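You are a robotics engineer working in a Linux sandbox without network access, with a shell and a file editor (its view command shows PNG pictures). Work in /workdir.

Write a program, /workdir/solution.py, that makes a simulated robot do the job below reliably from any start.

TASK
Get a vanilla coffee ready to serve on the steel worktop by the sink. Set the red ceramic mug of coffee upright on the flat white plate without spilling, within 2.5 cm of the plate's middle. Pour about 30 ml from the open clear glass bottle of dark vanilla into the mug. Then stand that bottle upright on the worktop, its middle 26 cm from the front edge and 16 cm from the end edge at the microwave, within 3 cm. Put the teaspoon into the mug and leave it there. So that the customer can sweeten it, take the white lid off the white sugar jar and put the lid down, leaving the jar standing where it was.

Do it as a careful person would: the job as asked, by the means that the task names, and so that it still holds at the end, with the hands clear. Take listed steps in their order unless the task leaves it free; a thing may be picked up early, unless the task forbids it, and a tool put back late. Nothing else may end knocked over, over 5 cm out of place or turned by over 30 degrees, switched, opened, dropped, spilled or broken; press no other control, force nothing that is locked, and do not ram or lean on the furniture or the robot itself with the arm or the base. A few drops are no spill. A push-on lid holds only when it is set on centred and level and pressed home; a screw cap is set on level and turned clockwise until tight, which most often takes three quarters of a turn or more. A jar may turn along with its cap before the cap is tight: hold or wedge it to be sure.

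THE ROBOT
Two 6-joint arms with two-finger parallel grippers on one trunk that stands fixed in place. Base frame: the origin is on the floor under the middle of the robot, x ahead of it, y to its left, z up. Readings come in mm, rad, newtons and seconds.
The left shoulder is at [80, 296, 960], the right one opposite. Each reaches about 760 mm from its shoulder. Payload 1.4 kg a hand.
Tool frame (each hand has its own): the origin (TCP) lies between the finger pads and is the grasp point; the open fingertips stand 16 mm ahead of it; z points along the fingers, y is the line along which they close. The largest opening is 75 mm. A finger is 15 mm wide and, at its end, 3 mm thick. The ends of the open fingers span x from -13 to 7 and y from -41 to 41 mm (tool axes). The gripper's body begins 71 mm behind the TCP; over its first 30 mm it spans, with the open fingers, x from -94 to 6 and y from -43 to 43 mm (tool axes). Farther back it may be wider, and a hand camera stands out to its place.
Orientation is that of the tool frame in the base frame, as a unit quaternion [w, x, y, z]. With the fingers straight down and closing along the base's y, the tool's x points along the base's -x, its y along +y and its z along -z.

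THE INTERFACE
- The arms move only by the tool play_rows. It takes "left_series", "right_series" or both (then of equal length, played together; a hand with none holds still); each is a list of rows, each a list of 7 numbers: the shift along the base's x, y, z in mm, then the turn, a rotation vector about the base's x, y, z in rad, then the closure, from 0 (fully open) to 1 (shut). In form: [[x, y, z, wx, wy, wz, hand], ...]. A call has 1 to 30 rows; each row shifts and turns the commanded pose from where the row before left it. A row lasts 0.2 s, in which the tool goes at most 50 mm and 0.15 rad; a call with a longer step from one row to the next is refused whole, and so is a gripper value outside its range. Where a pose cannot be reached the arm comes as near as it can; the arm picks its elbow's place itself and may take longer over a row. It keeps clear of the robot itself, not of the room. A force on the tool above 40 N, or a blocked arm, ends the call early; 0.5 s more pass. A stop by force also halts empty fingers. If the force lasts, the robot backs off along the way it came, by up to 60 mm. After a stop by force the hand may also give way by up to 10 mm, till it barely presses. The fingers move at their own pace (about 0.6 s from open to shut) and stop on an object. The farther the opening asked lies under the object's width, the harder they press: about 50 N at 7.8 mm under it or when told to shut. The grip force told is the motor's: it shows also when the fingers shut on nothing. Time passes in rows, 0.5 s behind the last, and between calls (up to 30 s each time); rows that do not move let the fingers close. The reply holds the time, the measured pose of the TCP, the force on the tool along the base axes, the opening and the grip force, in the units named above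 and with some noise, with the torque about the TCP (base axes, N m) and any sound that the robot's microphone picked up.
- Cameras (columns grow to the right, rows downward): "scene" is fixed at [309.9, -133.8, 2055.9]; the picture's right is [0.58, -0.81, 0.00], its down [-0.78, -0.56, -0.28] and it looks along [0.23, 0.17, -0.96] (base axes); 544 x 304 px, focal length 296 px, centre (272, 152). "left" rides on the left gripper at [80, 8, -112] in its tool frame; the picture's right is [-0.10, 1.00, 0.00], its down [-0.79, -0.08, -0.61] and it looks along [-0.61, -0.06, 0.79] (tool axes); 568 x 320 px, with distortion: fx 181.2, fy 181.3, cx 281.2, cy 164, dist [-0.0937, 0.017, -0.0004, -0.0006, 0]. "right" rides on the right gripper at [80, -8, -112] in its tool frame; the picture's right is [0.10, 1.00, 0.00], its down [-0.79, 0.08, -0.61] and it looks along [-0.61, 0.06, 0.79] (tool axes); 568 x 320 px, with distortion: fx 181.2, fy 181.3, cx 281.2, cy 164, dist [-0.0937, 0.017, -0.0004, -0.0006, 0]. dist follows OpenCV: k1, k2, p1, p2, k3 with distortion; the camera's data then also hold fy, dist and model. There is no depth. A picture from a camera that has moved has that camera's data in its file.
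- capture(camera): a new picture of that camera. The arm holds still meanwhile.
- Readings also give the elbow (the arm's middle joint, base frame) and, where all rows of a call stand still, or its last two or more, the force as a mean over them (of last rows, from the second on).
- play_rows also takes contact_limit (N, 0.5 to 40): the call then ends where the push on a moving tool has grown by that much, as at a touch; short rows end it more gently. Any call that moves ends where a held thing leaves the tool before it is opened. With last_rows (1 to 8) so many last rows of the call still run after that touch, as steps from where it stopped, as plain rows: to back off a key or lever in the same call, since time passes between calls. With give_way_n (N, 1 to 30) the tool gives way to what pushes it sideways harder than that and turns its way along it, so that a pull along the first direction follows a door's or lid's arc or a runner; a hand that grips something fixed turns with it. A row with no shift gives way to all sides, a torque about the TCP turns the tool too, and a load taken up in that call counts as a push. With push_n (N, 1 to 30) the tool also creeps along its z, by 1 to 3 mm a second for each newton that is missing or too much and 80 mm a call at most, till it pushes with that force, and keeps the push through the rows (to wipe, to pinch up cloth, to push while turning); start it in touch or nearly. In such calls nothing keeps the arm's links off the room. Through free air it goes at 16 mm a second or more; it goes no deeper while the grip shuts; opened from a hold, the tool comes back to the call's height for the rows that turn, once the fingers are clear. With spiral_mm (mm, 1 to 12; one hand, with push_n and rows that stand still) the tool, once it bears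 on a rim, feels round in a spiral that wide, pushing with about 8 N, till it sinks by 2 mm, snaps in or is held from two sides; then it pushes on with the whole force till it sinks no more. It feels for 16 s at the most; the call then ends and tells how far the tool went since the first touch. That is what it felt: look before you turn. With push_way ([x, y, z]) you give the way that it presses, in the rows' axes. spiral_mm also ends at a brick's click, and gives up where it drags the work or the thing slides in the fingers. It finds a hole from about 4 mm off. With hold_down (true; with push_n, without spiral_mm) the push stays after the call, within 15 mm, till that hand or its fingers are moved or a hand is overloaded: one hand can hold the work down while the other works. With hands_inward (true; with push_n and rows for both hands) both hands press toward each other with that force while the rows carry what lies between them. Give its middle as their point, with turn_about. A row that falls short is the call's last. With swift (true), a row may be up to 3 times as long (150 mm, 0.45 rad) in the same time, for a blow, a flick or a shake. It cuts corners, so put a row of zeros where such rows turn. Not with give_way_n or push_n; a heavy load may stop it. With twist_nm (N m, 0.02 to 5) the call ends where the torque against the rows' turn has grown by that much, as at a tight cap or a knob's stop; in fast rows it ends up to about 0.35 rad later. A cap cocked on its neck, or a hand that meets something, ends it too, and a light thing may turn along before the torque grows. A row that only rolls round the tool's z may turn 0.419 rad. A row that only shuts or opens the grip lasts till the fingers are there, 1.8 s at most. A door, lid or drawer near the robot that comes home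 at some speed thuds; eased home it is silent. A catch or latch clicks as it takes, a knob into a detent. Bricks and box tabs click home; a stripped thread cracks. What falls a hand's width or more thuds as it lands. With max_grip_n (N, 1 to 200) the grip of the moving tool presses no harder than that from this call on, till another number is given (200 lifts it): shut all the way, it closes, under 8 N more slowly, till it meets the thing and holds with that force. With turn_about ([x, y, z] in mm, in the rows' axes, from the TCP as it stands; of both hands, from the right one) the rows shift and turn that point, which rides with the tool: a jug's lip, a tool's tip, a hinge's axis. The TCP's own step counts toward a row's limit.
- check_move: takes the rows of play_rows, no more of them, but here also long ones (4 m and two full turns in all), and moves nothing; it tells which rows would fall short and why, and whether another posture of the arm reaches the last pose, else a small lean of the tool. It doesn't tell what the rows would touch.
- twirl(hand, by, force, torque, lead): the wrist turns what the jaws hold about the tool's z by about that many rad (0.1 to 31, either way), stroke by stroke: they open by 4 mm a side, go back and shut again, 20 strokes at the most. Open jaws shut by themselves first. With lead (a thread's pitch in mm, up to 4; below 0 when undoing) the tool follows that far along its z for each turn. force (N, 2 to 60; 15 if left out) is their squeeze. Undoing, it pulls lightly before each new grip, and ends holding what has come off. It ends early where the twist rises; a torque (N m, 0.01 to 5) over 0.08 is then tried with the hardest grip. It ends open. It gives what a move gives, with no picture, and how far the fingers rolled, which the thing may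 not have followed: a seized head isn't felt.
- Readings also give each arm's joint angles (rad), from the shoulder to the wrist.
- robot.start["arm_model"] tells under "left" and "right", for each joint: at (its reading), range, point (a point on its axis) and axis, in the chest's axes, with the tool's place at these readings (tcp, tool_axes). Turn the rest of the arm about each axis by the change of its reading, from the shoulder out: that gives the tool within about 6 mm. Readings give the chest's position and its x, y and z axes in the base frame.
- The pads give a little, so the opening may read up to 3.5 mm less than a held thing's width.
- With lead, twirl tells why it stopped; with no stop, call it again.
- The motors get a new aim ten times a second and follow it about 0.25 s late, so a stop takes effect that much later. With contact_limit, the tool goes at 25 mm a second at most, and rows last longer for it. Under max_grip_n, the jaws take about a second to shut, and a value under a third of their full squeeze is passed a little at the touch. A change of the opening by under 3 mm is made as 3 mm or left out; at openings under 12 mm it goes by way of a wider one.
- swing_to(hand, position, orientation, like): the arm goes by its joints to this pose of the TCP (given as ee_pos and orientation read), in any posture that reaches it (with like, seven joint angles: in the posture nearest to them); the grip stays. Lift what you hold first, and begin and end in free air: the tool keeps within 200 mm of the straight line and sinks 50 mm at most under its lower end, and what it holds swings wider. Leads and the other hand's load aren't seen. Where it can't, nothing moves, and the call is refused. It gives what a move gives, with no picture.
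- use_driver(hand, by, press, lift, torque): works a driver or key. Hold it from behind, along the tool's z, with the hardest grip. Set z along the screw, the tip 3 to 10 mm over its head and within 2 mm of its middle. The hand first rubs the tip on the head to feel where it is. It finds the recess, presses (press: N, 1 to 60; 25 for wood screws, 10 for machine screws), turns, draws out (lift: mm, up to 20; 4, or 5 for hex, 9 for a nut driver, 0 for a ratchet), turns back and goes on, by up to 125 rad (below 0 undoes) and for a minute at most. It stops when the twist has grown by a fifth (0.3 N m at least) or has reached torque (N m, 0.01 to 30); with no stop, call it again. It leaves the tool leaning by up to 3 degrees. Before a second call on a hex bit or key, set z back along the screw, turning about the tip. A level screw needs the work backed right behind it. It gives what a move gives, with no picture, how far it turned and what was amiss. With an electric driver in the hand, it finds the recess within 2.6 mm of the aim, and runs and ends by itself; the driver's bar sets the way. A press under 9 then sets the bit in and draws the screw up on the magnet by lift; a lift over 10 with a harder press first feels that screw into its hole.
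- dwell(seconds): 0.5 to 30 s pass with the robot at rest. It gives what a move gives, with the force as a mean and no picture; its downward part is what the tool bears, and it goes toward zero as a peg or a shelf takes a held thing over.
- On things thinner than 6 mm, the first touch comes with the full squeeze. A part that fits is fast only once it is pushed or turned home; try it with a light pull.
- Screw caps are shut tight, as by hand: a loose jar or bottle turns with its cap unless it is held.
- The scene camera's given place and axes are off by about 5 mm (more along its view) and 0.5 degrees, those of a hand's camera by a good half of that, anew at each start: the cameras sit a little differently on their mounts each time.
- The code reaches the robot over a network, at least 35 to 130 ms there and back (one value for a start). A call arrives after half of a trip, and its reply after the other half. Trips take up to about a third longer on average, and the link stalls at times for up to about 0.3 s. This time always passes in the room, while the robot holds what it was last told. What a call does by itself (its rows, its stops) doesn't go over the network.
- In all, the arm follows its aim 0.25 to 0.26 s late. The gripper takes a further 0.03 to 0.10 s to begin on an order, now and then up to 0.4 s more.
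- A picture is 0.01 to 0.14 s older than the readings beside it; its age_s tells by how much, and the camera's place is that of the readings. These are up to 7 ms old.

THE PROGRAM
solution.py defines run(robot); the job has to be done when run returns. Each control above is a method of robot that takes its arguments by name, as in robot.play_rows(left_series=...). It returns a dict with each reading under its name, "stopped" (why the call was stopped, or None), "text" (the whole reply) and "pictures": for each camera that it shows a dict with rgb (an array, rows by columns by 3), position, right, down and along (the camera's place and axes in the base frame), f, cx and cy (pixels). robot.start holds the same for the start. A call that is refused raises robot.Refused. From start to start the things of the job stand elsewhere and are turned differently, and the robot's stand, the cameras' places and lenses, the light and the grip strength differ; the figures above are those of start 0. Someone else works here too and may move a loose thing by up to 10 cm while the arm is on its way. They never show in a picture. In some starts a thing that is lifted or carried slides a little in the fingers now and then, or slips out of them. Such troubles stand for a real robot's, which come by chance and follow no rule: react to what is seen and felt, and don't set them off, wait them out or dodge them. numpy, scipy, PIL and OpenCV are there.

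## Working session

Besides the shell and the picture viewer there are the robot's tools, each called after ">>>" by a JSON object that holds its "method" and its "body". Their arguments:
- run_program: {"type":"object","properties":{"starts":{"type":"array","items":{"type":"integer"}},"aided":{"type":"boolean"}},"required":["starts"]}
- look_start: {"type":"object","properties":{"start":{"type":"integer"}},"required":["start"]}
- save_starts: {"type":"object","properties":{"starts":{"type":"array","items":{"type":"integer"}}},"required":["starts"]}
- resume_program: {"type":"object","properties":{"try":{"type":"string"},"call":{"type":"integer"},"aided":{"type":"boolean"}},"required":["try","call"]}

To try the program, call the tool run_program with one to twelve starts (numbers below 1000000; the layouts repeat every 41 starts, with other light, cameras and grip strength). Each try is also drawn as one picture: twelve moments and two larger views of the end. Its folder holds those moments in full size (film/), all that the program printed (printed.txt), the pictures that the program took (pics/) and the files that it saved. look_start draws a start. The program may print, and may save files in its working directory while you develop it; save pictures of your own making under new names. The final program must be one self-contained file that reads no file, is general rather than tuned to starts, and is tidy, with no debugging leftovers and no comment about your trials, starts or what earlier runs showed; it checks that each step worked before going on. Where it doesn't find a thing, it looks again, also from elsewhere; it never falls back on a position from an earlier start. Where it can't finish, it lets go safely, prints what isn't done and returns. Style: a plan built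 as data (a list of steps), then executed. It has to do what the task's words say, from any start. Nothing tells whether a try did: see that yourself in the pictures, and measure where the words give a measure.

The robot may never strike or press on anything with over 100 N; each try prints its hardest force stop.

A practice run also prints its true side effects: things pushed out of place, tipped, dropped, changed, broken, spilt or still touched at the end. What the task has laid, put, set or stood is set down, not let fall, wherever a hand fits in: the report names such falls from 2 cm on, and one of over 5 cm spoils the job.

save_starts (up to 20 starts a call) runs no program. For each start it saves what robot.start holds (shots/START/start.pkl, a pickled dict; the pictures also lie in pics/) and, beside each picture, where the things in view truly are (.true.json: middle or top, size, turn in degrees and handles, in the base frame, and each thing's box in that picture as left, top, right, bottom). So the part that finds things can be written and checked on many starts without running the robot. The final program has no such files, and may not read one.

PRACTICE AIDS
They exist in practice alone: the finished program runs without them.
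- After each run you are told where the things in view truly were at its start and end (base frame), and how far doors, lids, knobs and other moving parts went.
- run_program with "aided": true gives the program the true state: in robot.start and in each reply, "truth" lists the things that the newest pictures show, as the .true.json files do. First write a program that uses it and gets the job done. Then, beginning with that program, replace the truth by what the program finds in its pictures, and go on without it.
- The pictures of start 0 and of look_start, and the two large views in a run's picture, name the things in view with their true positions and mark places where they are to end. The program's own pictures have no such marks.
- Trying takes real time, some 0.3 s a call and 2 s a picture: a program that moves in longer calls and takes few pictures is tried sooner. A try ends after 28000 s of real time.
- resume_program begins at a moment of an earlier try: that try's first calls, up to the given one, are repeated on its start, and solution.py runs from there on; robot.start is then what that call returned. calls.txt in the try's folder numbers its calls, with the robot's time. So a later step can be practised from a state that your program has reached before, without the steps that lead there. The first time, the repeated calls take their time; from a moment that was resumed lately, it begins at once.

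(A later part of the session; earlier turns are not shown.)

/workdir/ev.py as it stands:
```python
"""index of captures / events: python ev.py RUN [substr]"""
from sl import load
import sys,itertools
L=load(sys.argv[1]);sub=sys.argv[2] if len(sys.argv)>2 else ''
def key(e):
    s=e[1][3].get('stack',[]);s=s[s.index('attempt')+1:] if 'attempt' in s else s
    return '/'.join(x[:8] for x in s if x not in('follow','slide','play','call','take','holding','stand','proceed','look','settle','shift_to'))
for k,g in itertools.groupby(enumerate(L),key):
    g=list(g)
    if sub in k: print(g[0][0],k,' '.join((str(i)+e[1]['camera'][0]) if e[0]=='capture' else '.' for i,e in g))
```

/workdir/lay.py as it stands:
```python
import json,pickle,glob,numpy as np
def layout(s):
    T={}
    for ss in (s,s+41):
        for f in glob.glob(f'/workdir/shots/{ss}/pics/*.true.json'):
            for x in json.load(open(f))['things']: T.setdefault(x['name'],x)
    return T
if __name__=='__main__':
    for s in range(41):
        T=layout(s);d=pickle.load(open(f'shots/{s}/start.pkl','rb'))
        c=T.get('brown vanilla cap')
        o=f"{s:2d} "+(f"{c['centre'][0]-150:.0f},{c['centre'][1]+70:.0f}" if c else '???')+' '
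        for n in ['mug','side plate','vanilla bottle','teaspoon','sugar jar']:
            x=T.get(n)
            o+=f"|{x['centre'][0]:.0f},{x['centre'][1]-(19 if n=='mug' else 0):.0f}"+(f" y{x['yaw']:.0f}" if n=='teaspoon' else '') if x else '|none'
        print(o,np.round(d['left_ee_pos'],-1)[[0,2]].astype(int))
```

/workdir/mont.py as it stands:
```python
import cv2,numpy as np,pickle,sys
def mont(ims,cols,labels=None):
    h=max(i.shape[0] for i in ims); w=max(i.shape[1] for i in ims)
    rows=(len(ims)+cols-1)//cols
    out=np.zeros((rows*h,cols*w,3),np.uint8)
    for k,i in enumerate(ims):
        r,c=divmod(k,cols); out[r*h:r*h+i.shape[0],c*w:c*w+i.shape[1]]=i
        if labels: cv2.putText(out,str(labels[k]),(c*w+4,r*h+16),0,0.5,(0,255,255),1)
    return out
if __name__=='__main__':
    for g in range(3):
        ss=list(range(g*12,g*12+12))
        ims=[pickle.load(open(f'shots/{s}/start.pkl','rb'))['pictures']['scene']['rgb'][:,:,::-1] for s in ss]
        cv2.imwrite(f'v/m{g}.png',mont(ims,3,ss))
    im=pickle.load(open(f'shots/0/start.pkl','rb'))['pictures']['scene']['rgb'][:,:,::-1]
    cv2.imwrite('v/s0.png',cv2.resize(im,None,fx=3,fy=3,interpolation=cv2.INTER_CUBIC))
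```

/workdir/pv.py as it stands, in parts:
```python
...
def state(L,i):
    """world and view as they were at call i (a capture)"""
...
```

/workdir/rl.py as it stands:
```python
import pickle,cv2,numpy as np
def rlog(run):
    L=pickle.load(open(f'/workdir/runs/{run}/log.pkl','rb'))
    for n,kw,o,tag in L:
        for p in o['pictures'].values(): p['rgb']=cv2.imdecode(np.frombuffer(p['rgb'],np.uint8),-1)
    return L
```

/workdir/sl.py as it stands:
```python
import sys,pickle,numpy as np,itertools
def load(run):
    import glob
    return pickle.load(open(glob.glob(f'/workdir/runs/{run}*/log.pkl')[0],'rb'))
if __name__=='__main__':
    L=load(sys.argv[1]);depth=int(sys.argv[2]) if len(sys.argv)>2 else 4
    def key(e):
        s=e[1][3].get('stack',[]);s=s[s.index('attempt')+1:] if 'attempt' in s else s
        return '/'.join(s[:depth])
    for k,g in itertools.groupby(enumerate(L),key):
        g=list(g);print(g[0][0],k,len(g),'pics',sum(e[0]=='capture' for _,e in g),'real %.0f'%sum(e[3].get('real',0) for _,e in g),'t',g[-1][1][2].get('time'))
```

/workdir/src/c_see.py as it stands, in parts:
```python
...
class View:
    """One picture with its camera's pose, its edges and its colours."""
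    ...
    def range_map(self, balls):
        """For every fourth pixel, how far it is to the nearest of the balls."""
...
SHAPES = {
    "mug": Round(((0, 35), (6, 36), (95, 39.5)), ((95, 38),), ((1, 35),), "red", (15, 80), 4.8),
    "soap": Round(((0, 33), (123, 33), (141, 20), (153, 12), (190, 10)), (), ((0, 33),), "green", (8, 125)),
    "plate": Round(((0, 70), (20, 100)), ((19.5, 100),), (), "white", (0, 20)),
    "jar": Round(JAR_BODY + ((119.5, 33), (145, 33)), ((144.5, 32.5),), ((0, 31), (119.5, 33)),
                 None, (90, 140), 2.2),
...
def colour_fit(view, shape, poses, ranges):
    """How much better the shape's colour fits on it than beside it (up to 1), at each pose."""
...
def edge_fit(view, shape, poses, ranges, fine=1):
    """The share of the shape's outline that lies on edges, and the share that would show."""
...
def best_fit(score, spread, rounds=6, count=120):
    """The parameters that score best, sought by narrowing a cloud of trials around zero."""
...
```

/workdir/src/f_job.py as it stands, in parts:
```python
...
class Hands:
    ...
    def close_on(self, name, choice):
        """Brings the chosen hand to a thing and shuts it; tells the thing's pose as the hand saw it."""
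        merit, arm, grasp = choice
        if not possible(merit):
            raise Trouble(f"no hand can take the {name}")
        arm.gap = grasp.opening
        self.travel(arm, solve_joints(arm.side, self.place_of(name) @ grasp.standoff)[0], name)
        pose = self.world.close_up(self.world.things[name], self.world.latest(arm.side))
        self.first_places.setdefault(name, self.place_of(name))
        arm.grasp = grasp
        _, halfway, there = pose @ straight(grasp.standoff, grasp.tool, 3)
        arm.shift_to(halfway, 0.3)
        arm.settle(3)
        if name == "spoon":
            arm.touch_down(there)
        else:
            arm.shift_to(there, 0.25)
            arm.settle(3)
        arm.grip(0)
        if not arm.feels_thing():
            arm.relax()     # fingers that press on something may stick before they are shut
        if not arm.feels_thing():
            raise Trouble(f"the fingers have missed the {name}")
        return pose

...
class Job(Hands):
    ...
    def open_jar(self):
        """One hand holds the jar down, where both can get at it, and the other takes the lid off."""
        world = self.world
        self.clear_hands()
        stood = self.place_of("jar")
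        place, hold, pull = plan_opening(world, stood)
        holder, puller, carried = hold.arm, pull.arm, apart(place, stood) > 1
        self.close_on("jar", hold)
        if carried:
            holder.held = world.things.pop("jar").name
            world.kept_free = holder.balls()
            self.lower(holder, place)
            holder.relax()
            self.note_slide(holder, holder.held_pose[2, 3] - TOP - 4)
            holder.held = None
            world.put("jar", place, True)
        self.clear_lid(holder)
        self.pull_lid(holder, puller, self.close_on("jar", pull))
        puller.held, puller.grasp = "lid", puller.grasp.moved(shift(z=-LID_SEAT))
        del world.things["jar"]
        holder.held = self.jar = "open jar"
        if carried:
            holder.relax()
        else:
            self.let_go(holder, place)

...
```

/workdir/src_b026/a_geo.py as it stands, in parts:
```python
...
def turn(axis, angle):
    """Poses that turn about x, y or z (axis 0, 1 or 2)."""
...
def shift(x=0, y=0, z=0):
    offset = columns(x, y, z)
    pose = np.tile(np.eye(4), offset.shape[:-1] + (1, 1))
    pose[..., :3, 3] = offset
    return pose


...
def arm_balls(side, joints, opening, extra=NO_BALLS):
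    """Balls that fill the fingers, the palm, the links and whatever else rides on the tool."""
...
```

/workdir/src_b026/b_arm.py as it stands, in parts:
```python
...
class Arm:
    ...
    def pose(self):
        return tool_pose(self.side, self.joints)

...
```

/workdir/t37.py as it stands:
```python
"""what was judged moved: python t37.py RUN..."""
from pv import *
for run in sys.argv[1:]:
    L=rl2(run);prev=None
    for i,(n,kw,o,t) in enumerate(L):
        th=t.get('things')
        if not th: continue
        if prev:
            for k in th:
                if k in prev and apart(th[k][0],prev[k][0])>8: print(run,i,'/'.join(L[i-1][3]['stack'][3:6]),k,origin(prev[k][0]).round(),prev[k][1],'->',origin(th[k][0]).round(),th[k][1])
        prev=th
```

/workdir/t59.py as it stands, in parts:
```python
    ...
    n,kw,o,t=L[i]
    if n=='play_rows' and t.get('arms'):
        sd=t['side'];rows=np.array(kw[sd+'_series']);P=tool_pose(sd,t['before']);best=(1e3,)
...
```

```bash
cd /workdir && python t37.py 027_start853 | head -30 | cut -c1-200; cat tr.py | head -30; python tr.py 027_start853 22 73 | cut -c1-220; python pv.py 027_start853 3 1 28 29 31 32 33 34 36 38 40 47 61
```

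```text
027_start853 34 set_mug/stand/set_down plate [ 522. -131.  910.] True -> [530. -99. 910.] True
027_start853 41 set_mug/stand/set_down plate [530. -99. 910.] True -> [538. -71. 910.] True
027_start853 41 set_mug/stand/set_down bottle [566.  33. 910.] True -> [570.  49. 910.] True
027_start853 48 set_mug/stand/set_down plate [538. -71. 910.] True -> [542. -43. 910.] True
027_start853 48 set_mug/stand/set_down bottle [570.  49. 910.] True -> [577.  74. 910.] True
027_start853 55 set_mug/stand/set_down plate [542. -43. 910.] True -> [549. -14. 910.] True
027_start853 55 set_mug/stand/set_down bottle [577.  74. 910.] True -> [585. 104. 910.] True
027_start853 62 set_mug/stand/set_down plate [549. -14. 910.] True -> [554.  10. 910.] True
027_start853 62 set_mug/stand/set_down jar [464.  75. 910.] True -> [456.  94. 910.] True
027_start853 62 set_mug/stand/set_down bottle [585. 104. 910.] True -> [591. 128. 910.] True
027_start853 69 set_mug/stand/set_down plate [554.  10. 910.] True -> [556.  30. 910.] True
027_start853 69 set_mug/stand/set_down bottle [591. 128. 910.] True -> [598. 146. 910.] True
027_start853 84 set_mug/stand/holding mug [ 512. -160.  910.] False -> [ 521. -157.  910.] True
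027_start853 127 survey/follow/play jar [456.  94. 910.] True -> [445. 102. 910.] True
027_start853 193 pour/holding/put_aside bottle [404. -70. 910.] False -> [402. -84. 910.] True
027_start853 403 lay_lid/put_aside/review lid [380. 228. 910.] False -> [388. 225. 910.] True
"""trace of calls: python tr.py RUN a b"""
from dv import *
from sl import load
def trace(L,a,b):
    for i,(n,kw,o,t) in list(enumerate(L))[a:b]:
        s=t.get('stack',[]);s=s[s.index('attempt')+2:-1] if 'attempt' in s else s
        s='/'.join(x[:7] for x in s if x not in('follow','glide','slide','stand','holding','call','play'))
        if n=='capture': print(i,s,kw['camera']);continue
        if 'side' not in t: continue
        sd=t['side'];A=Arm.__new__(Arm);A.side=sd;A.readings=o;A.offsets=t['offsets']
        T=tool_pose(sd,t['target']);P=A.pose;C=tool_pose(sd,t['aim']+A.misreading(t['aim']))
        print(i,s,sd[0],len(kw[sd+'_series']),'P',origin(P).round(),'miss',(origin(P)-origin(T)).round(),rotation_between(T,P).round(),'cmd-P',(origin(C)-origin(P)).round(),'op %.1f'%A.opening,'F',np.round(o[sd+'_contact_force']),'pull',t['pull'],'STOP' if o['stopped'] else '')
if __name__=='__main__': trace(load(sys.argv[1]),int(sys.argv[2]),int(sys.argv[3]))
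22 pick/close_o/shift_t r 6 P [ 461. -405. 1026.] miss [1. 0. 2.] [-0. -0. -0.] cmd-P [ 1. -1. -4.] op 28.4 F [-2.  1.  0.] pull 0.0 
23 pick/close_o/shift_t r 6 P [ 481. -411.  999.] miss [-0.  0.  2.] [-0. -0. -0.] cmd-P [ 1. -2. -6.] op 28.4 F [-1.  1.  2.] pull 0.0 
24 pick/close_o/grip r 2 P [ 482. -409.  997.] miss [0. 1. 0.] [-0. -0.  0.] cmd-P [ 1. -3. -4.] op 6.3 F [-2.  2.  0.] pull 0.0 
25 pick/lift/shift_t r 9 P [ 485. -409. 1033.] miss [3. 0. 7.] [-0. -1. -0.] cmd-P [11. -0. 30.] op 6.1 F [-2. -1. -7.] pull 4.8 
26 pick/lift/steady/settle r 3 P [ 481. -410. 1025.] miss [-1. -0. -0.] [-0.  0.  0.] cmd-P [11. -2. 22.] op 6.1 F [ 0. -1. -5.] pull 4.8 
27 set_dow/lower/carry/proceed r 10 P [ 496. -339. 1033.] miss [ 7. -2.  6.] [-0. -2. -0.] cmd-P [ 7.  4. 13.] op 4.9 F [-5. -1. -1.] pull 4.8 
28 set_dow/lower/carry/proceed/look scene
29 set_dow/lower/carry/proceed/look left
30 set_dow/lower/carry/proceed r 9 P [ 514. -255. 1031.] miss [-1. -6. -0.] [-1.  0. -1.] cmd-P [11. 11. 17.] op 3.6 F [ 3. -1. -1.] pull 4.8 
31 set_dow/lower/carry/proceed/look scene
32 set_dow/lower/carry/proceed/look left
33 set_dow/lower/carry/proceed/look right
34 look scene
35 look left
36 look right
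37 set_dow/lower/carry/proceed r 5 P [ 523. -226. 1031.] miss [-1. -6. -2.] [-1.  0. -0.] cmd-P [11. 15. 19.] op 3.6 F [-9. -3. -2.] pull 4.8 
38 set_dow/lower/carry/proceed/look scene
39 set_dow/lower/carry/proceed/look left
40 set_dow/lower/carry/proceed/look right
41 look scene
42 look left
43 look right
44 set_dow/lower/carry/proceed r 5 P [ 532. -194. 1031.] miss [-1. -4. -2.] [-1.  0. -0.] cmd-P [10. 17. 22.] op 3.4 F [-5. -3. -1.] pull 4.8 
45 set_dow/lower/carry/proceed/look scene
46 set_dow/lower/carry/proceed/look left
47 set_dow/lower/carry/proceed/look right
48 look scene
49 look left
50 look right
51 set_dow/lower/carry/proceed r 5 P [ 541. -165. 1032.] miss [-1. -4. -2.] [-1.  0. -0.] cmd-P [10. 19. 23.] op 3.4 F [-5. -4. -0.] pull 4.8 
52 set_dow/lower/carry/proceed/look scene
53 set_dow/lower/carry/proceed/look left
54 set_dow/lower/carry/proceed/look right
55 look scene
56 look left
57 look right
58 set_dow/lower/carry/proceed r 4 P [ 544. -140. 1032.] miss [-1. -0. -1.] [-0.  0.  0.] cmd-P [ 9. 17. 24.] op 3.4 F [-8. -4. -2.] pull 4.8 
59 set_dow/lower/carry/proceed/look scene
60 set_dow/lower/carry/proceed/look left
61 set_dow/lower/carry/proceed/look right
62 look scene
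63 look left
64 look right
65 set_dow/lower/carry/proceed r 4 P [ 546. -120. 1033.] miss [-1. -1. -1.] [-0.  0.  0.] cmd-P [ 9. 18. 25.] op 3.4 F [-8. -5. -2.] pull 4.8 
66 set_dow/lower/carry/proceed/look scene
67 set_dow/lower/carry/proceed/look left
68 set_dow/lower/carry/proceed/look right
69 look scene
70 look left
71 look right
72 put_asi/set_dow/lower/carry/proceed r 8 P [ 529. -183. 1026.] miss [ 2. 10.  1.] [ 2. -0.  1.] cmd-P [ 6.  4. 29.] op 3.4 F [ 6.  2. -1.] pull 4.8 
```

View /workdir/v/a.png

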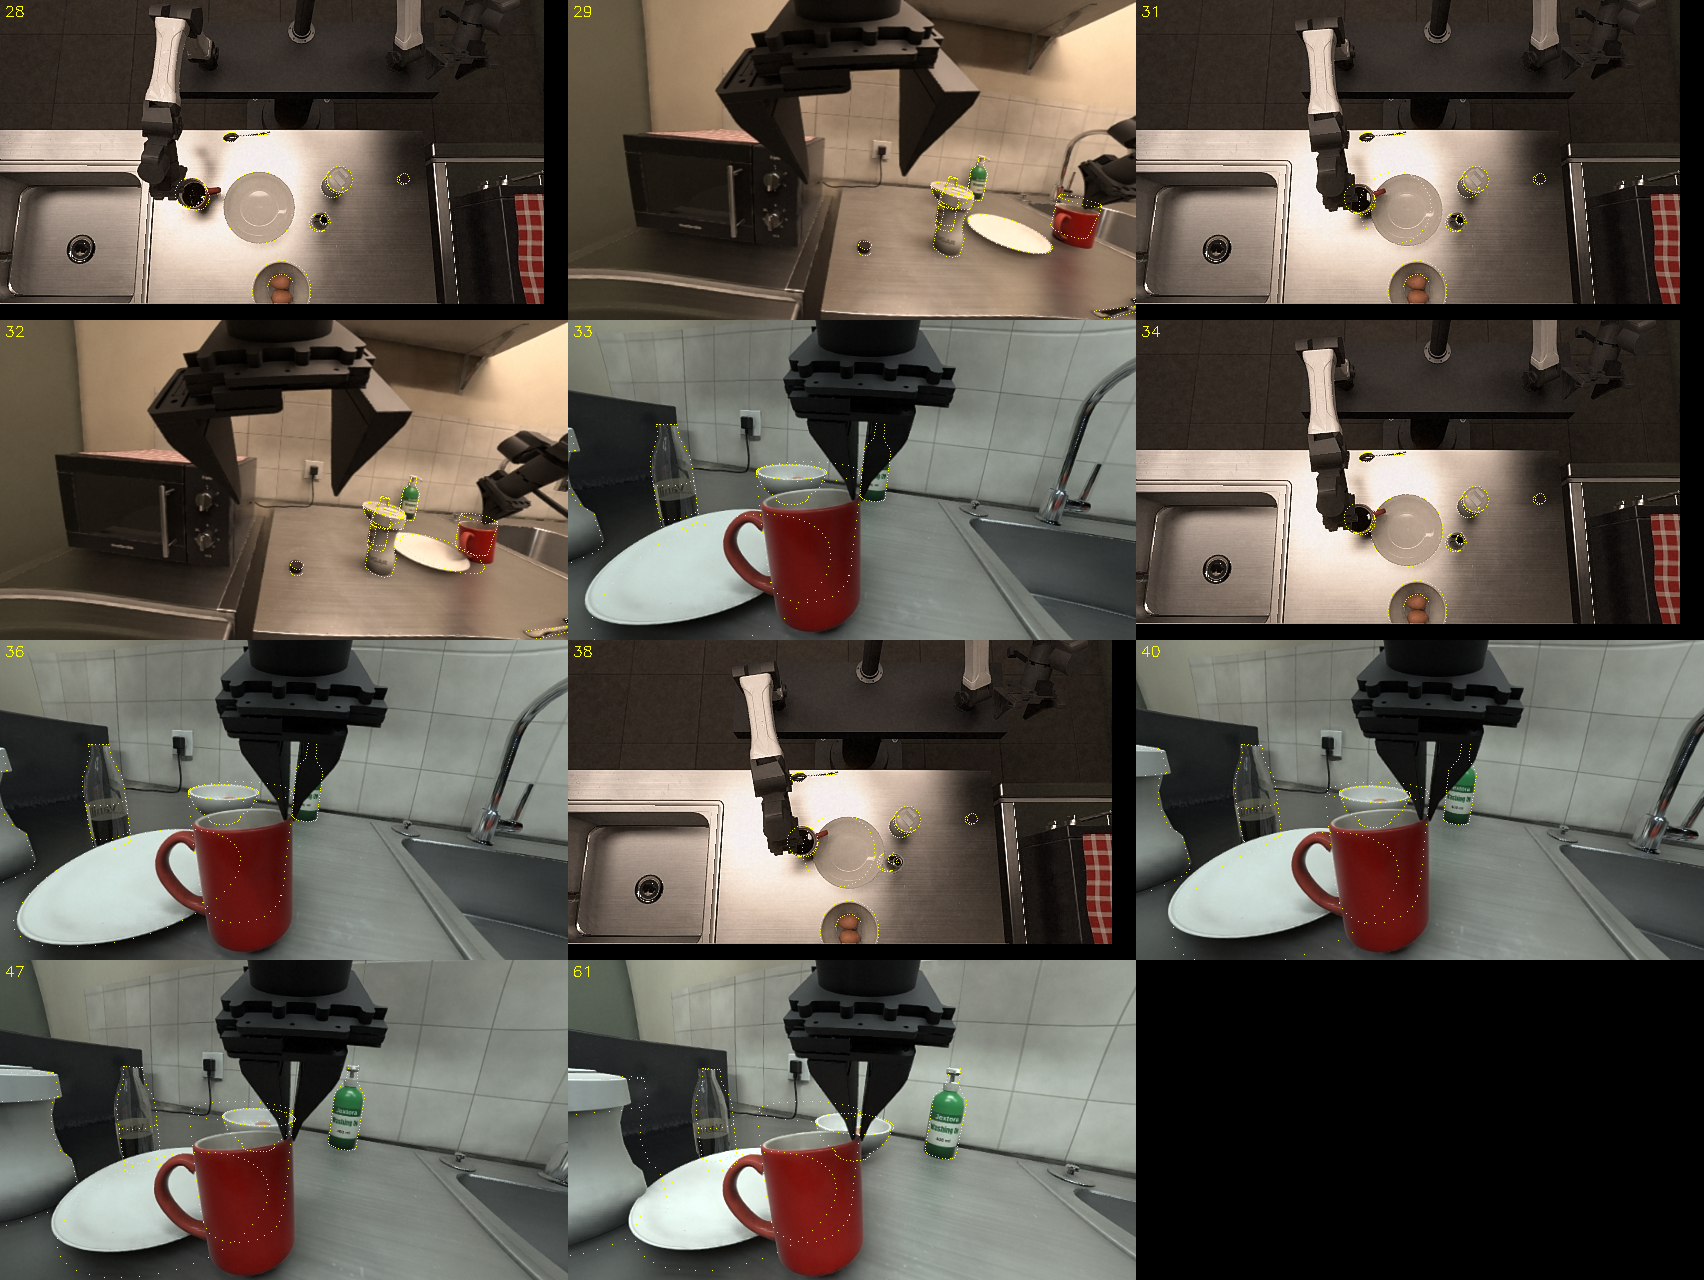

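```bash
cd /workdir && cat sl.py dv.py | head -80; cat src/z_dev.py; ls runs | wc -l; ls runs/*/log.pkl | wc -l
```

```text
import sys,pickle,numpy as np,itertools
def load(run):
    import glob
    return pickle.load(open(glob.glob(f'/workdir/runs/{run}*/log.pkl')[0],'rb'))
if __name__=='__main__':
    L=load(sys.argv[1]);depth=int(sys.argv[2]) if len(sys.argv)>2 else 4
    def key(e):
        s=e[1][3].get('stack',[]);s=s[s.index('attempt')+1:] if 'attempt' in s else s
        return '/'.join(s[:depth])
    for k,g in itertools.groupby(enumerate(L),key):
        g=list(g);print(g[0][0],k,len(g),'pics',sum(e[0]=='capture' for _,e in g),'real %.0f'%sum(e[3].get('real',0) for _,e in g),'t',g[-1][1][2].get('time'))
import sys,time,glob
from rl import *
from mont import mont
from lay import layout
for f in sorted(glob.glob('/workdir/src/[a-y]_*.py')): exec(compile(open(f).read(),f,'exec'))
np.set_printoptions(precision=1,suppress=True,linewidth=200)
NAMES={'mug':'mug','plate':'side plate','bottle':'vanilla bottle','jar':'sugar jar','cap':'brown vanilla cap','spoon':'teaspoon','lid':'white sugar lid'}
def truepos(t,n):
    c=np.array(t['centre'][:2],float)
    if n=='mug': c-=19*np.array([cos(t['yaw']),sin(t['yaw'])])
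    if n=='spoon': c+=48*np.array([cos(t['yaw']),sin(t['yaw'])])
    return c
class Feed:
    def capture(self,camera): return self.o
def survey_views(run):
    L=rlog(run);readings=dict(L[0][2]);arms=both_arms(None,readings);f=Feed();w=World(f,arms)
    for n,kw,o,tag in L[1:]:
        if n=='capture': f.o=o;w.take(kw['camera'])
        else: readings.update(o)
    w.adjust((4,3,2,1.5,1,.7,.5,.4))
    return w
def draw(v,items,mask=False,scale=1):
    im=v.rgb[:,:,::-1].astype(np.uint8).copy()
    if mask:
        m=cv2.resize(v.screened,(v.width,v.height),interpolation=0)<9000;im[m]=im[m]//2+np.array([80,40,0],np.uint8)
    im=cv2.resize(im,None,fx=scale,fy=scale,interpolation=cv2.INTER_CUBIC)
    for shape,pose in items:
        local=(inv(v.pose)@pose)[None];eye=origin(inv(local))
        P,_,F=shape.outline(eye,2);P=placed(local,P);F=F>0;a,r=v.project(P)
        for x,y in zip(a[F],r[F]):
            if -9<x<999 and -9<y<999: cv2.circle(im,(int((x+.5)*scale),int((y+.5)*scale)),0 if scale<2 else 1,(0,255,255),-1)
    return im if v.camera.name=='scene' else im[::-1,::-1]


import pickle as _pickle, time as _time, traceback as _tb
class _Recorder:
    def __init__(self, robot):
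        self.robot, self.Refused, self.start = robot, robot.Refused, robot.start
        self.log = [("start", {}, self._pack(robot.start), {})]
    def _pack(self, reply):
        out = dict(reply)
        out["pictures"] = {c: {**p, "rgb": cv2.imencode(".png", np.ascontiguousarray(p["rgb"]))[1].tobytes()} for c, p in (reply.get("pictures") or {}).items()}
        return out
    def __getattr__(self, name):
        def call(**kw):
            t = _time.time()
            reply = getattr(self.robot, name)(**kw)
            self.log.append((name, kw, self._pack(reply), dict(_tag(), real=_time.time() - t)))
            return reply
        return call
def _tag():
    import sys
    f = sys._getframe(2); names = []; info = {}
    while f:
        names.append(f.f_code.co_name)
        if f.f_code.co_name == "play" and "self" in f.f_locals:
            a = f.f_locals["self"]
            info.update(side=a.side, aim=np.array(f.f_locals["commands"][-1]), before=np.array(a.command), lead=np.array(a.lead), offsets=a.offsets.copy(),
                        held=a.held, pull=a.pull, trim=a.trim.copy(), target=np.array(a.target), gap=a.gap,
                        grasp=a.grasp and a.grasp.tool)
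        if f.f_code.co_name == "attempt":
            j = f.f_locals["job"]; w = j.world
            info.update(things={n: (t.pose.copy(), t.seen) for n, t in w.things.items()}, corner=w.corner,
                        errors={n: c.errors.copy() for n, c in w.cameras.items()}, poured=j.poured,
                        arms={s: dict(held=a.held, grasp=a.grasp and a.grasp.tool, joints=a.joints, opening=a.opening) for s, a in w.arms.items()})
        if f.f_code.co_name in ("pour", "dose"):
            info.update({k: f.f_locals[k] for k in ("tilt", "watched") if k in f.f_locals})
        f = f.f_back
    info["stack"] = [n for n in names[::-1] if not n.startswith(("<", "_"))]
    return info
_run = run
def run(robot):
    rec = _Recorder(robot); t = _time.time(); c = _time.process_time()
    try:
        _run(rec)
    except Exception:
        print(_tb.format_exc()[-900:])
    finally:
        _pickle.dump(rec.log, open("log.pkl", "wb"))
        print("calls", len(rec.log), "real %.0f cpu %.0f" % (_time.time() - t, _time.process_time() - c))
104
103
```

```bash
cd /workdir && cat > t64.py <<'E'
"""openings while the mug is held"""
from dv import *
from sl import load
import os
for d in sorted(glob.glob('runs/*/log.pkl')):
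    run=d.split('/')[1]
    if run[:3]<'018': continue
    L=load(run);seq=[];last=None
    for i,(n,kw,o,t) in enumerate(L):
        if n!='play_rows' or 'side' not in t: continue
        if t['held']=='mug':
            if not seq: seq=[last];g=t['grasp'];i0=i
            seq.append(o[t['side']+'_opening'])
            if 'touch_down' in t['stack'] and '|' not in seq: seq.insert(-1,'|')
        else:
            if seq:
                a=[s for s in (seq[:seq.index('|')] if '|' in seq else seq)]
                print(run[:3],run[9:].ljust(4),i0,'p%.0f'%np.degrees(np.arcsin(-g[2,2])),'drop %.1f'%(a[0]-min(a)),' '.join('%.1f'%s if s!='|' else s for s in seq) if a[0]-min(a)>.6 else '%.1f'%a[0])
            seq=[];last=o[t['side']+'_opening']
E
python t64.py > /tmp/op.txt; wc -l /tmp/op.txt; awk '$6>0.6' /tmp/op.txt | cut -c1-150; awk '$6<=0.6{print $4,$6}' /tmp/op.txt | sort | uniq -c | tr '\n' ';'
```

```text
97 /tmp/op.txt
018 85   25 p25 drop 3.8 10.8 7.0 7.0 7.0 7.0 | 7.0 6.9 6.9
018 90   26 p25 drop 5.0 11.5 6.5 6.5 | 6.5 6.5 6.5
019 111  25 p50 drop 6.4 6.4 3.4 0.0 0.0
019 111  44 p50 drop 5.8 5.8 5.8 0.0 0.0
020 49   26 p25 drop 4.6 12.0 9.8 7.4 | 7.4 7.2 7.2
020 49   47 p50 drop 6.2 6.2 0.0 0.0
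021 12   25 p35 drop 7.3 7.3 7.3 7.0 0.0 0.0
021 12   46 p35 drop 8.1 8.1 7.8 7.8 0.0 0.0
021 45   25 p25 drop 0.7 8.3 8.1 8.1 7.6 7.6 7.6 | 7.4 7.4 7.4 7.4
021 70   25 p25 drop 0.8 10.0 9.5 9.2 9.2 9.2 9.2 9.2 9.2 9.2 9.2 9.2 9.2 | 9.2 8.9 8.9 8.9
021 78   25 p25 drop 2.3 9.5 7.2 7.2 7.2 7.2 | 7.2 7.0 7.0 7.0
025 415  25 p35 drop 0.9 6.1 6.1 6.1 5.5 5.2 | 5.2 5.2 5.2 5.2
025 416  25 p35 drop 1.1 8.0 7.6 7.6 7.6 6.9 | 6.9 6.7 6.7 6.7
026 828  25 p25 drop 4.1 10.9 7.6 7.6 7.6 6.8 | 6.8 6.8 6.8
026 828  67 p25 drop 3.8 10.8 7.2 7.2 7.2 7.0 7.0 | 7.0 7.0 7.0 7.0
026 839  28 p35 drop 0.8 8.0 7.2 7.2 7.2 7.2 | 7.2 7.2 7.2 7.2
026 847  26 p35 drop 1.6 8.9 8.2 8.2 7.3 7.3 | 7.3 7.3 7.3 7.3
026 849  25 p25 drop 3.4 9.8 6.6 6.4 6.4 6.4 | 6.4 6.4 6.4
026 853  25 p50 drop 6.3 6.3 0.0 0.0
026 853  55 p50 drop 6.5 6.5 6.1 0.0 0.0
026 857  25 p25 drop 2.4 10.1 7.7 7.7 7.7 7.7 | 7.7 7.5 7.5 7.5
027 849  25 p25 drop 3.2 10.0 6.8 6.8 6.8 6.8 6.8 6.8 6.8 | 6.8 6.8 6.6 6.6
027 853  25 p50 drop 2.9 6.3 6.1 6.1 4.9 3.6 3.6 3.4 3.4 3.4 3.4 3.4 3.4 | 3.4 3.4 3.4
      1 p24 0.1;      1 p24 0.3;      2 p25 0.0;      2 p25 0.2;      2 p25 0.4;      1 p25 0.5;     23 p35 0.0;      2 p35 0.1;      6 p35 0.2;      3 p35 0.3;      3 p35 0.4;      3 p35 0.5;     19 p50 0.0;      1 p50 0.1;      1 p50 0.2;      2 p50 0.3;      1 p50 0.4;      1 p50 0.5;
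```

```bash
cd /workdir && cat pv.py; ls /tmp/reg*.pkl; grep -l "reg0\|/tmp/reg" t*.py; cat t62.py 2>/dev/null | head -40
```

```text
"""pictures of a run with the world's overlay: python pv.py RUN cols scale idx..."""
from dv import *
import glob
def rl2(run): return rlog(glob.glob(f'/workdir/runs/{run}*/log.pkl')[0].split('/')[-2])
def state(L,i):
    """world and view as they were at call i (a capture)"""
    rd=dict(L[0][2]);arms=both_arms(None,rd);f=Feed();w=World(f,arms)
    for n,kw,o,t in L[1:i+1]:
        if n!='capture': rd.update(o)
    n,kw,o,t=L[i]
    for k,c in w.cameras.items(): c.correct(t['errors'][k])
    for s,a in arms.items():
        d=t['arms'][s];a.held=d['held'];a.grasp=None if d['grasp'] is None else Grasp(d['grasp'],None,None,0,(0,99),0)
    w.corner=t['corner']
    for k,(p,s) in t['things'].items(): w.put(k,p,s)
    f.o=o
    return w,(w.take(kw['camera']) if n=='capture' else None)
def overlay(L,i,scale=1,plain=False):
    w,v=state(L,i);items=[(t.shape,t.pose) for t in w.things.values()]+[(SHAPES[a.held],a.held_pose) for a in w.arms.values() if a.held]
    return np.ascontiguousarray(draw(v,[] if plain else items,scale=scale))
if __name__=='__main__':
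    L=rl2(sys.argv[1]);ix=[int(x) for x in sys.argv[4:]]
    cv2.imwrite('v/a.png',mont([overlay(L,abs(i),float(sys.argv[3]),i<0) for i in ix],int(sys.argv[2]),ix))
/tmp/reg0.pkl
/tmp/reg1.pkl
t62.py
t63.py
from pv import *
import pickle
out=[]
runs=sorted(r.split('/')[-2] for r in glob.glob('runs/02[0-6]_*/log.pkl'))[int(sys.argv[1])::2]
for r in runs:
    L=rlog(r)
    ix=[i for i,e in enumerate(L) if 'regauge' in e[3].get('stack',[])]
    if not ix: continue
    i=ix[-1]
    try: k=next(k for k in range(i,i+12) if 'let_go' in L[k][3]['stack']);m=next(m for m in range(k,k+12) if L[m][0]=='capture')
    except StopIteration: continue
    w,v=state(L,i);sd=v.camera.name;a=w.arms[sd]
    w1,_=state(L,k);hand=w1.arms[sd].pose
    w2=state(L,m)[0];w2.views=[state(L,q)[1] for q in (m,m+1,m+2)];p=origin(w2.things['mug'].pose)[:2]
    ref,sc=w2.search('mug',p-36,p+36)
    ranges=v.range_map(arm_balls(sd,a.joints,a.opening));v.camera=None;v.shadows={}
    out.append(dict(run=r,view=v.__dict__,ranges=ranges,grasp=a.grasp.tool,pose=a.held_pose,hand=hand,ref=ref,score=sc,plate=w2.things['plate'].pose))
pickle.dump(out,open(f'/tmp/reg{sys.argv[1]}.pkl','wb'))
```

```bash
cd /workdir && cat > t65.py <<'E'
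from pv import *
import pickle
out=[]
runs=sorted(r.split('/')[-2] for r in glob.glob('runs/02[0-9]_*/log.pkl'))[int(sys.argv[1])::2]
for r in runs:
    L=rlog(r);first=None
    for i,(n,kw,o,t) in enumerate(L):
        if n!='capture' or kw['camera']=='scene' or 'arms' not in t or t['arms'][kw['camera']]['held']!='mug': continue
        w,v=state(L,i);sd=v.camera.name;a=w.arms[sd]
        ranges=v.range_map(arm_balls(sd,a.joints,a.opening));v.camera=None;v.shadows={}
        out.append(dict(run=r,i=i,view=v.__dict__,ranges=ranges,grasp=a.grasp.tool,pose=a.held_pose,op=a.opening,reg='regauge' in t['stack']))
pickle.dump(out,open(f'/tmp/held{sys.argv[1]}.pkl','wb'))
E
export OMP_NUM_THREADS=1; python t65.py 0 & python t65.py 1; wait
cat > t66.py <<'E'
from dv import *
import pickle
D=sorted(pickle.load(open('/tmp/held0.pkl','rb'))+pickle.load(open('/tmp/held1.pkl','rb')),key=lambda d:(d['run'],d['i']))
def fit(view,shape,pose,ranges,spread,prior,lean,rounds,count):
    def score(trials):
        x,y,z,f,s=trials.T
        poses=shift(x,y,z)@pose@turn(0,lean*f)@turn(1,lean*s)
        fit,shown=edge_fit(view,shape,poses,ranges,2)
        return fit/np.maximum(shown,.6)+.3*colour_fit(view,shape,poses,ranges)-.004*((trials/prior)**2).sum(1)
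    b=best_fit(score,spread,rounds,count);return b,score(b[None])[0]
if __name__=='__main__':
  Z=[];t=time.time()
  for d in D:
    v=View.__new__(View);v.__dict__=d['view']
    b,sc=fit(v,SHAPES['mug'],d['pose'],d['ranges'],[12,12,7,7,7],np.array([14,14,8,8,8]),.7,12,1000)
    b2,sc2=fit(v,SHAPES['mug'],d['pose'],d['ranges'],[12,12,12,7,7],np.array([14,14,14,8,8]),.7,12,1000)
    Z.append(b2[2])
    if abs(b[2])>5 or abs(b2[2])>5 or sc<.5: print(d['run'][:3],d['run'][9:],d['i'],'p%.0f'%np.degrees(np.arcsin(-d['grasp'][2,2])),'op%.1f'%d['op'],b.round(),'%.2f'%sc,b2.round(),'%.2f'%sc2)
  print(len(D),np.percentile(Z,[5,25,50,75,95]),(time.time()-t)/len(D)/2)
E
python t66.py
```

```text
020 12 35 p35 op7.3 [ 1. -2. -8.  8.  6.] 1.13 [ 1. -2. -8.  8.  6.] 1.13
020 49 92 p35 op13.6 [-20.  -2. -18.   5. -12.] 0.99 [-20.  -2. -18.   5. -12.] 1.01
020 49 96 p35 op13.6 [-31.   8. -18.   2. -27.] 1.03 [-19.   6. -21.   0. -19.] 0.99
020 49 99 p35 op13.6 [-25.   7. -17.   2. -22.] 0.99 [-13.   4. -19.   0. -10.] 0.99
020 49 103 p35 op13.6 [-30.   8. -18.   2. -28.] 1.05 [-29.   9. -18.   1. -26.] 1.05
020 49 106 p35 op13.6 [-27.   7. -19.   1. -23.] 1.03 [-29.   8. -18.   1. -25.] 1.05
020 49 110 p35 op13.4 [-22.   8. -22.  -1. -21.] 0.94 [-30.  10. -22.   1. -30.] 0.99
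020 49 133 p24 op13.3 [-25.   2. -16.   1. -23.] 0.98 [-30.   4. -17.   1. -27.] 0.99
020 49 137 p24 op13.3 [-23.   7. -18.   2. -23.] 0.99 [-23.   7. -18.   2. -23.] 1.01
020 49 139 p24 op13.3 [-23.   7. -17.   2. -22.] 1.00 [-23.   7. -17.   2. -22.] 1.01
020 78 35 p25 op7.2 [ 1.  1. -7.  6.  2.] 1.12 [ 1.  1. -7.  6.  2.] 1.12
020 78 36 p25 op7.2 [ 0. -1. -8. 10.  5.] 1.12 [-0. -1. -8. 10.  5.] 1.13
021 23 35 p35 op6.5 [ 1.  7. -6.  7.  3.] 1.13 [ 1.  7. -6.  7.  3.] 1.13
021 23 36 p35 op6.5 [ 1.  7. -6.  8.  3.] 1.12 [ 1.  7. -6.  8.  3.] 1.12
021 3 35 p25 op7.8 [10.  6. -5. -3.  1.] 1.10 [10.  6. -5. -3.  1.] 1.10
021 45 36 p25 op7.6 [15.  4. -7. -6.  1.] 1.16 [15.  4. -7. -6.  1.] 1.17
021 70 32 p25 op9.2 [ 6.  1. -5. -1.  5.] 1.16 [ 6.  1. -5. -1.  5.] 1.16
021 70 69 p25 op8.4 [ 7.  3. -7. -2.  1.] 1.16 [ 7.  1. -7. -0.  6.] 1.16
021 70 73 p25 op8.4 [ 8.  2. -5. -1.  3.] 1.17 [ 7.  2. -5. -1.  3.] 1.17
021 78 35 p25 op7.2 [15.  4. -7.  1.  8.] 1.10 [15.  4. -7.  1.  8.] 1.10
021 78 36 p25 op7.2 [16.  4. -7.  1.  9.] 1.10 [16.  4. -7.  1.  8.] 1.10
022 216 36 p35 op7.4 [ 1.  3. -6.  4.  4.] 1.12 [ 1.  3. -6.  4.  4.] 1.12
022 220 37 p35 op7.3 [ 7. -1. -9.  3.  6.] 1.08 [ 7. -1. -9.  3.  6.] 1.08
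022 226 35 p35 op6.7 [ 3. -1. -7.  4.  5.] 1.16 [ 3. -1. -7.  4.  5.] 1.16
022 226 36 p35 op6.7 [ 3. -0. -7.  4.  5.] 1.16 [ 3. -0. -7.  4.  5.] 1.16
023 231 37 p50 op5.9 [-0.  0. -8. -1.  3.] 0.99 [-1.  0. -8. -1.  3.] 0.99
023 231 38 p50 op5.9 [-0.  0. -8. -1.  3.] 1.00 [-0.  0. -8. -1.  3.] 1.00
023 237 35 p35 op6.5 [-2. -2. -6.  5.  3.] 1.14 [-2. -2. -6.  5.  3.] 1.14
023 241 41 p50 op6.1 [ 6. -1. -6.  1.  3.] 1.07 [ 6. -1. -6.  1.  3.] 1.07
023 241 42 p50 op6.1 [ 6. -2. -6.  1.  4.] 1.07 [ 6. -2. -6.  1.  4.] 1.07
024 412 35 p50 op5.9 [  5.   1. -11.   4.   0.] 1.09 [  5.   1. -11.   4.   0.] 1.10
024 416 35 p35 op7.8 [ 4. -0. -7. 10.  7.] 1.09 [ 4. -0. -7. 10.  7.] 1.10
024 419 35 p35 op7.3 [ 2.  8. -6.  5.  3.] 1.10 [ 2.  8. -6.  5.  3.] 1.11
024 420 36 p35 op7.0 [ 3.  3. -7.  7.  3.] 1.13 [ 3.  3. -7.  7.  3.] 1.14
024 431 37 p35 op7.0 [ 2.  0. -6.  7.  4.] 1.12 [ 2.  0. -6.  7.  4.] 1.12
024 431 38 p35 op7.0 [ 2.  1. -6.  6.  4.] 1.10 [ 2.  1. -6.  7.  4.] 1.11
024 440 35 p35 op6.4 [ 2. -1. -7.  4.  3.] 1.13 [ 2. -1. -7.  4.  3.] 1.14
025 220 36 p35 op7.4 [ 4.  0. -9.  7.  6.] 1.08 [ 4.  0. -9.  7.  6.] 1.08
025 415 35 p35 op5.2 [11. -3. -6. -2.  2.] 1.20 [11. -3. -6. -2.  2.] 1.20
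025 416 35 p35 op6.9 [10.  1. -6.  5.  8.] 1.09 [10.  1. -7.  7.  8.] 1.10
025 422 37 p35 op7.0 [ 2.  1. -8.  7.  5.] 1.15 [ 2.  1. -8.  7.  5.] 1.15
026 828 35 p25 op6.8 [ 16. -14.  -7.   1.   6.] 1.07 [ 16. -14.  -7.   1.   5.] 1.07
026 843 35 p35 op6.8 [ 3. -3. -8.  6.  5.] 1.13 [ 3. -3. -8.  6.  5.] 1.13
026 843 36 p35 op6.8 [ 3. -3. -7.  6.  5.] 1.13 [ 3. -3. -7.  6.  5.] 1.13
026 847 36 p35 op7.3 [ 8.  1. -5.  7.  3.] 1.08 [ 8.  1. -5.  7.  3.] 1.08
026 847 37 p35 op7.3 [ 8.  1. -5.  7.  4.] 1.07 [ 8.  1. -5.  7.  4.] 1.08
026 849 32 p25 op6.4 [ 23.   6.  -7. -10.   2.] 1.15 [ 23.   6.  -7. -10.   2.] 1.16
026 851 53 p35 op7.8 [ 3. -1. -6.  4. -0.] 1.02 [ 3. -1. -6.  4. -0.] 1.02
026 851 57 p35 op7.8 [ 4. -1. -6.  3. -0.] 1.03 [ 4. -1. -6.  3. -0.] 1.03
026 851 59 p35 op7.8 [ 4. -1. -6.  4. -0.] 1.03 [ 4. -1. -6.  4. -1.] 1.03
026 857 34 p25 op7.7 [ 8.  2. -7.  4.  5.] 1.08 [ 8.  2. -7.  4.  5.] 1.08
026 857 35 p25 op7.7 [ 8.  2. -7.  3.  5.] 1.09 [ 8.  2. -7.  3.  5.] 1.09
027 828 28 p25 op7.5 [ 5. -3. -8. 12.  0.] 1.08 [ 5. -3. -8. 12.  0.] 1.08
027 849 39 p25 op6.8 [ 25.   3.  -6. -13.  -0.] 1.14 [ 25.   3.  -6. -13.  -0.] 1.14
027 853 33 p50 op3.6 [  3.  -8. -15.  11.   7.] 0.83 [ -5. -12. -25.  12.   7.] 1.04
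027 853 36 p50 op3.6 [  4.  -9. -14.  11.   8.] 0.83 [ -5. -12. -25.  12.   7.] 1.04
027 853 40 p50 op3.6 [-3. -6. -3. -0.  2.] 0.78 [ -5. -12. -24.  12.   8.] 1.04
027 853 43 p50 op3.6 [-3. -6. -3. -1.  2.] 0.78 [ -5. -12. -24.  11.   8.] 1.05
027 853 47 p50 op3.4 [ 7. -6. -7. -1. 10.] 0.75 [ -7. -15. -25.  14.   9.] 1.01
027 853 50 p50 op3.4 [ 6. -7. -7. -1.  9.] 0.75 [ -8. -14. -24.  15.   7.] 1.00
027 853 54 p50 op3.4 [  7.  -5. -13.  -8.   6.] 0.76 [ -5. -13. -27.   7.   6.] 0.86
027 853 57 p50 op3.4 [ 10.  -5. -12. -10.   7.] 0.78 [ -6. -16. -25.  14.  10.] 1.00
027 853 61 p50 op3.4 [  5.  -6. -17.  -3.   6.] 0.75 [ -6. -16. -25.  15.  10.] 1.01
027 853 64 p50 op3.4 [  5.  -5. -16.  -4.   5.] 0.76 [ -6. -16. -26.  15.  10.] 1.00
027 853 68 p50 op3.4 [ -3.  -9. -14.  10.   5.] 0.76 [ -6. -16. -26.  15.  10.] 1.00
027 853 71 p50 op3.4 [  2.  -6. -17.  -1.   4.] 0.75 [ -5. -16. -26.  15.  10.] 1.00
027 853 74 p50 op3.4 [-1. -4. -7.  1.  2.] 0.73 [ -5. -13. -25.  13.   7.] 1.03
131 [-25.   -7.4  -5.1  -3.3  -0.3] 0.1667173136281603
```

```bash
cd /workdir && python - <<'E'
from ed import *
import inspect
print(inspect.getsource(sub))
E
python ev.py 027_start828 dip_spoo | cut -c1-110 | head -50; python t37.py 027_start828 | grep spoon
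```

```text
def sub(path,*pairs):
    s=open('/workdir/'+path).read()
    for a,b in zip(pairs[::2],pairs[1::2]):
        assert s.count(a)==1,(path,a,s.count(a))
        s=s.replace(a,b)
    open('/workdir/'+path,'w').write(s)

133 dip_spoo 133s
134 dip_spoo/pick/close_on/travel . 135l . 137l . 139l
140 dip_spoo/pick/close_on .
141 dip_spoo/pick/close_on/touch_do . .
143 dip_spoo/pick/close_on/grip .
144 dip_spoo/pick/lift .
145 dip_spoo/set_down/lower/carry .
146 dip_spoo/set_down/lower/touch_do . .
148 dip_spoo/set_down/let_go/relax .
149 dip_spoo/set_down/let_go/grip .
150 dip_spoo/set_down/let_go .
151 dip_spoo/review/park/travel .
152 dip_spoo/review 152s 153l 154r
155 dip_spoo/pick/close_on/travel . 156l . 158l . 160l
161 dip_spoo/pick/close_on .
162 dip_spoo/pick/close_on/touch_do . .
164 dip_spoo/pick/close_on/grip .
165 dip_spoo/pick/lift .
166 dip_spoo/set_down/lower/carry .
167 dip_spoo/set_down/lower/touch_do . .
169 dip_spoo/set_down/let_go/relax .
170 dip_spoo/set_down/let_go/grip .
171 dip_spoo/set_down/let_go .
172 dip_spoo/review/park/travel .
173 dip_spoo/review 173s 174l 175r
176 dip_spoo/pick/close_on/travel . 177l . 179l . 181l
182 dip_spoo/pick/close_on .
183 dip_spoo/pick/close_on/touch_do . .
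185 dip_spoo/pick/close_on/grip .
186 dip_spoo/pick/close_on/relax .
207 dip_spoo 207s
208 dip_spoo/pick/close_on/travel . 209l . 211l . 213l 214s 215r
216 dip_spoo/pick/close_on .
217 dip_spoo/pick/close_on/touch_do . .
219 dip_spoo/pick/close_on/grip .
220 dip_spoo/pick/close_on/relax .
241 dip_spoo 241s
242 dip_spoo/pick/close_on/travel . 243l . 245l . 247l
248 dip_spoo/pick/close_on .
249 dip_spoo/pick/close_on/touch_do . .
251 dip_spoo/pick/close_on/grip .
272 dip_spoo 272s
289 dip_spoo 289s
290 dip_spoo/pick/close_on/travel . 291l . 293l . 295l
296 dip_spoo/pick/close_on .
297 dip_spoo/pick/close_on/touch_do . .
299 dip_spoo/pick/close_on/grip .
300 dip_spoo/pick/lift .
301 dip_spoo/set_down/lower/carry .
302 dip_spoo/set_down/lower/touch_do . .
```

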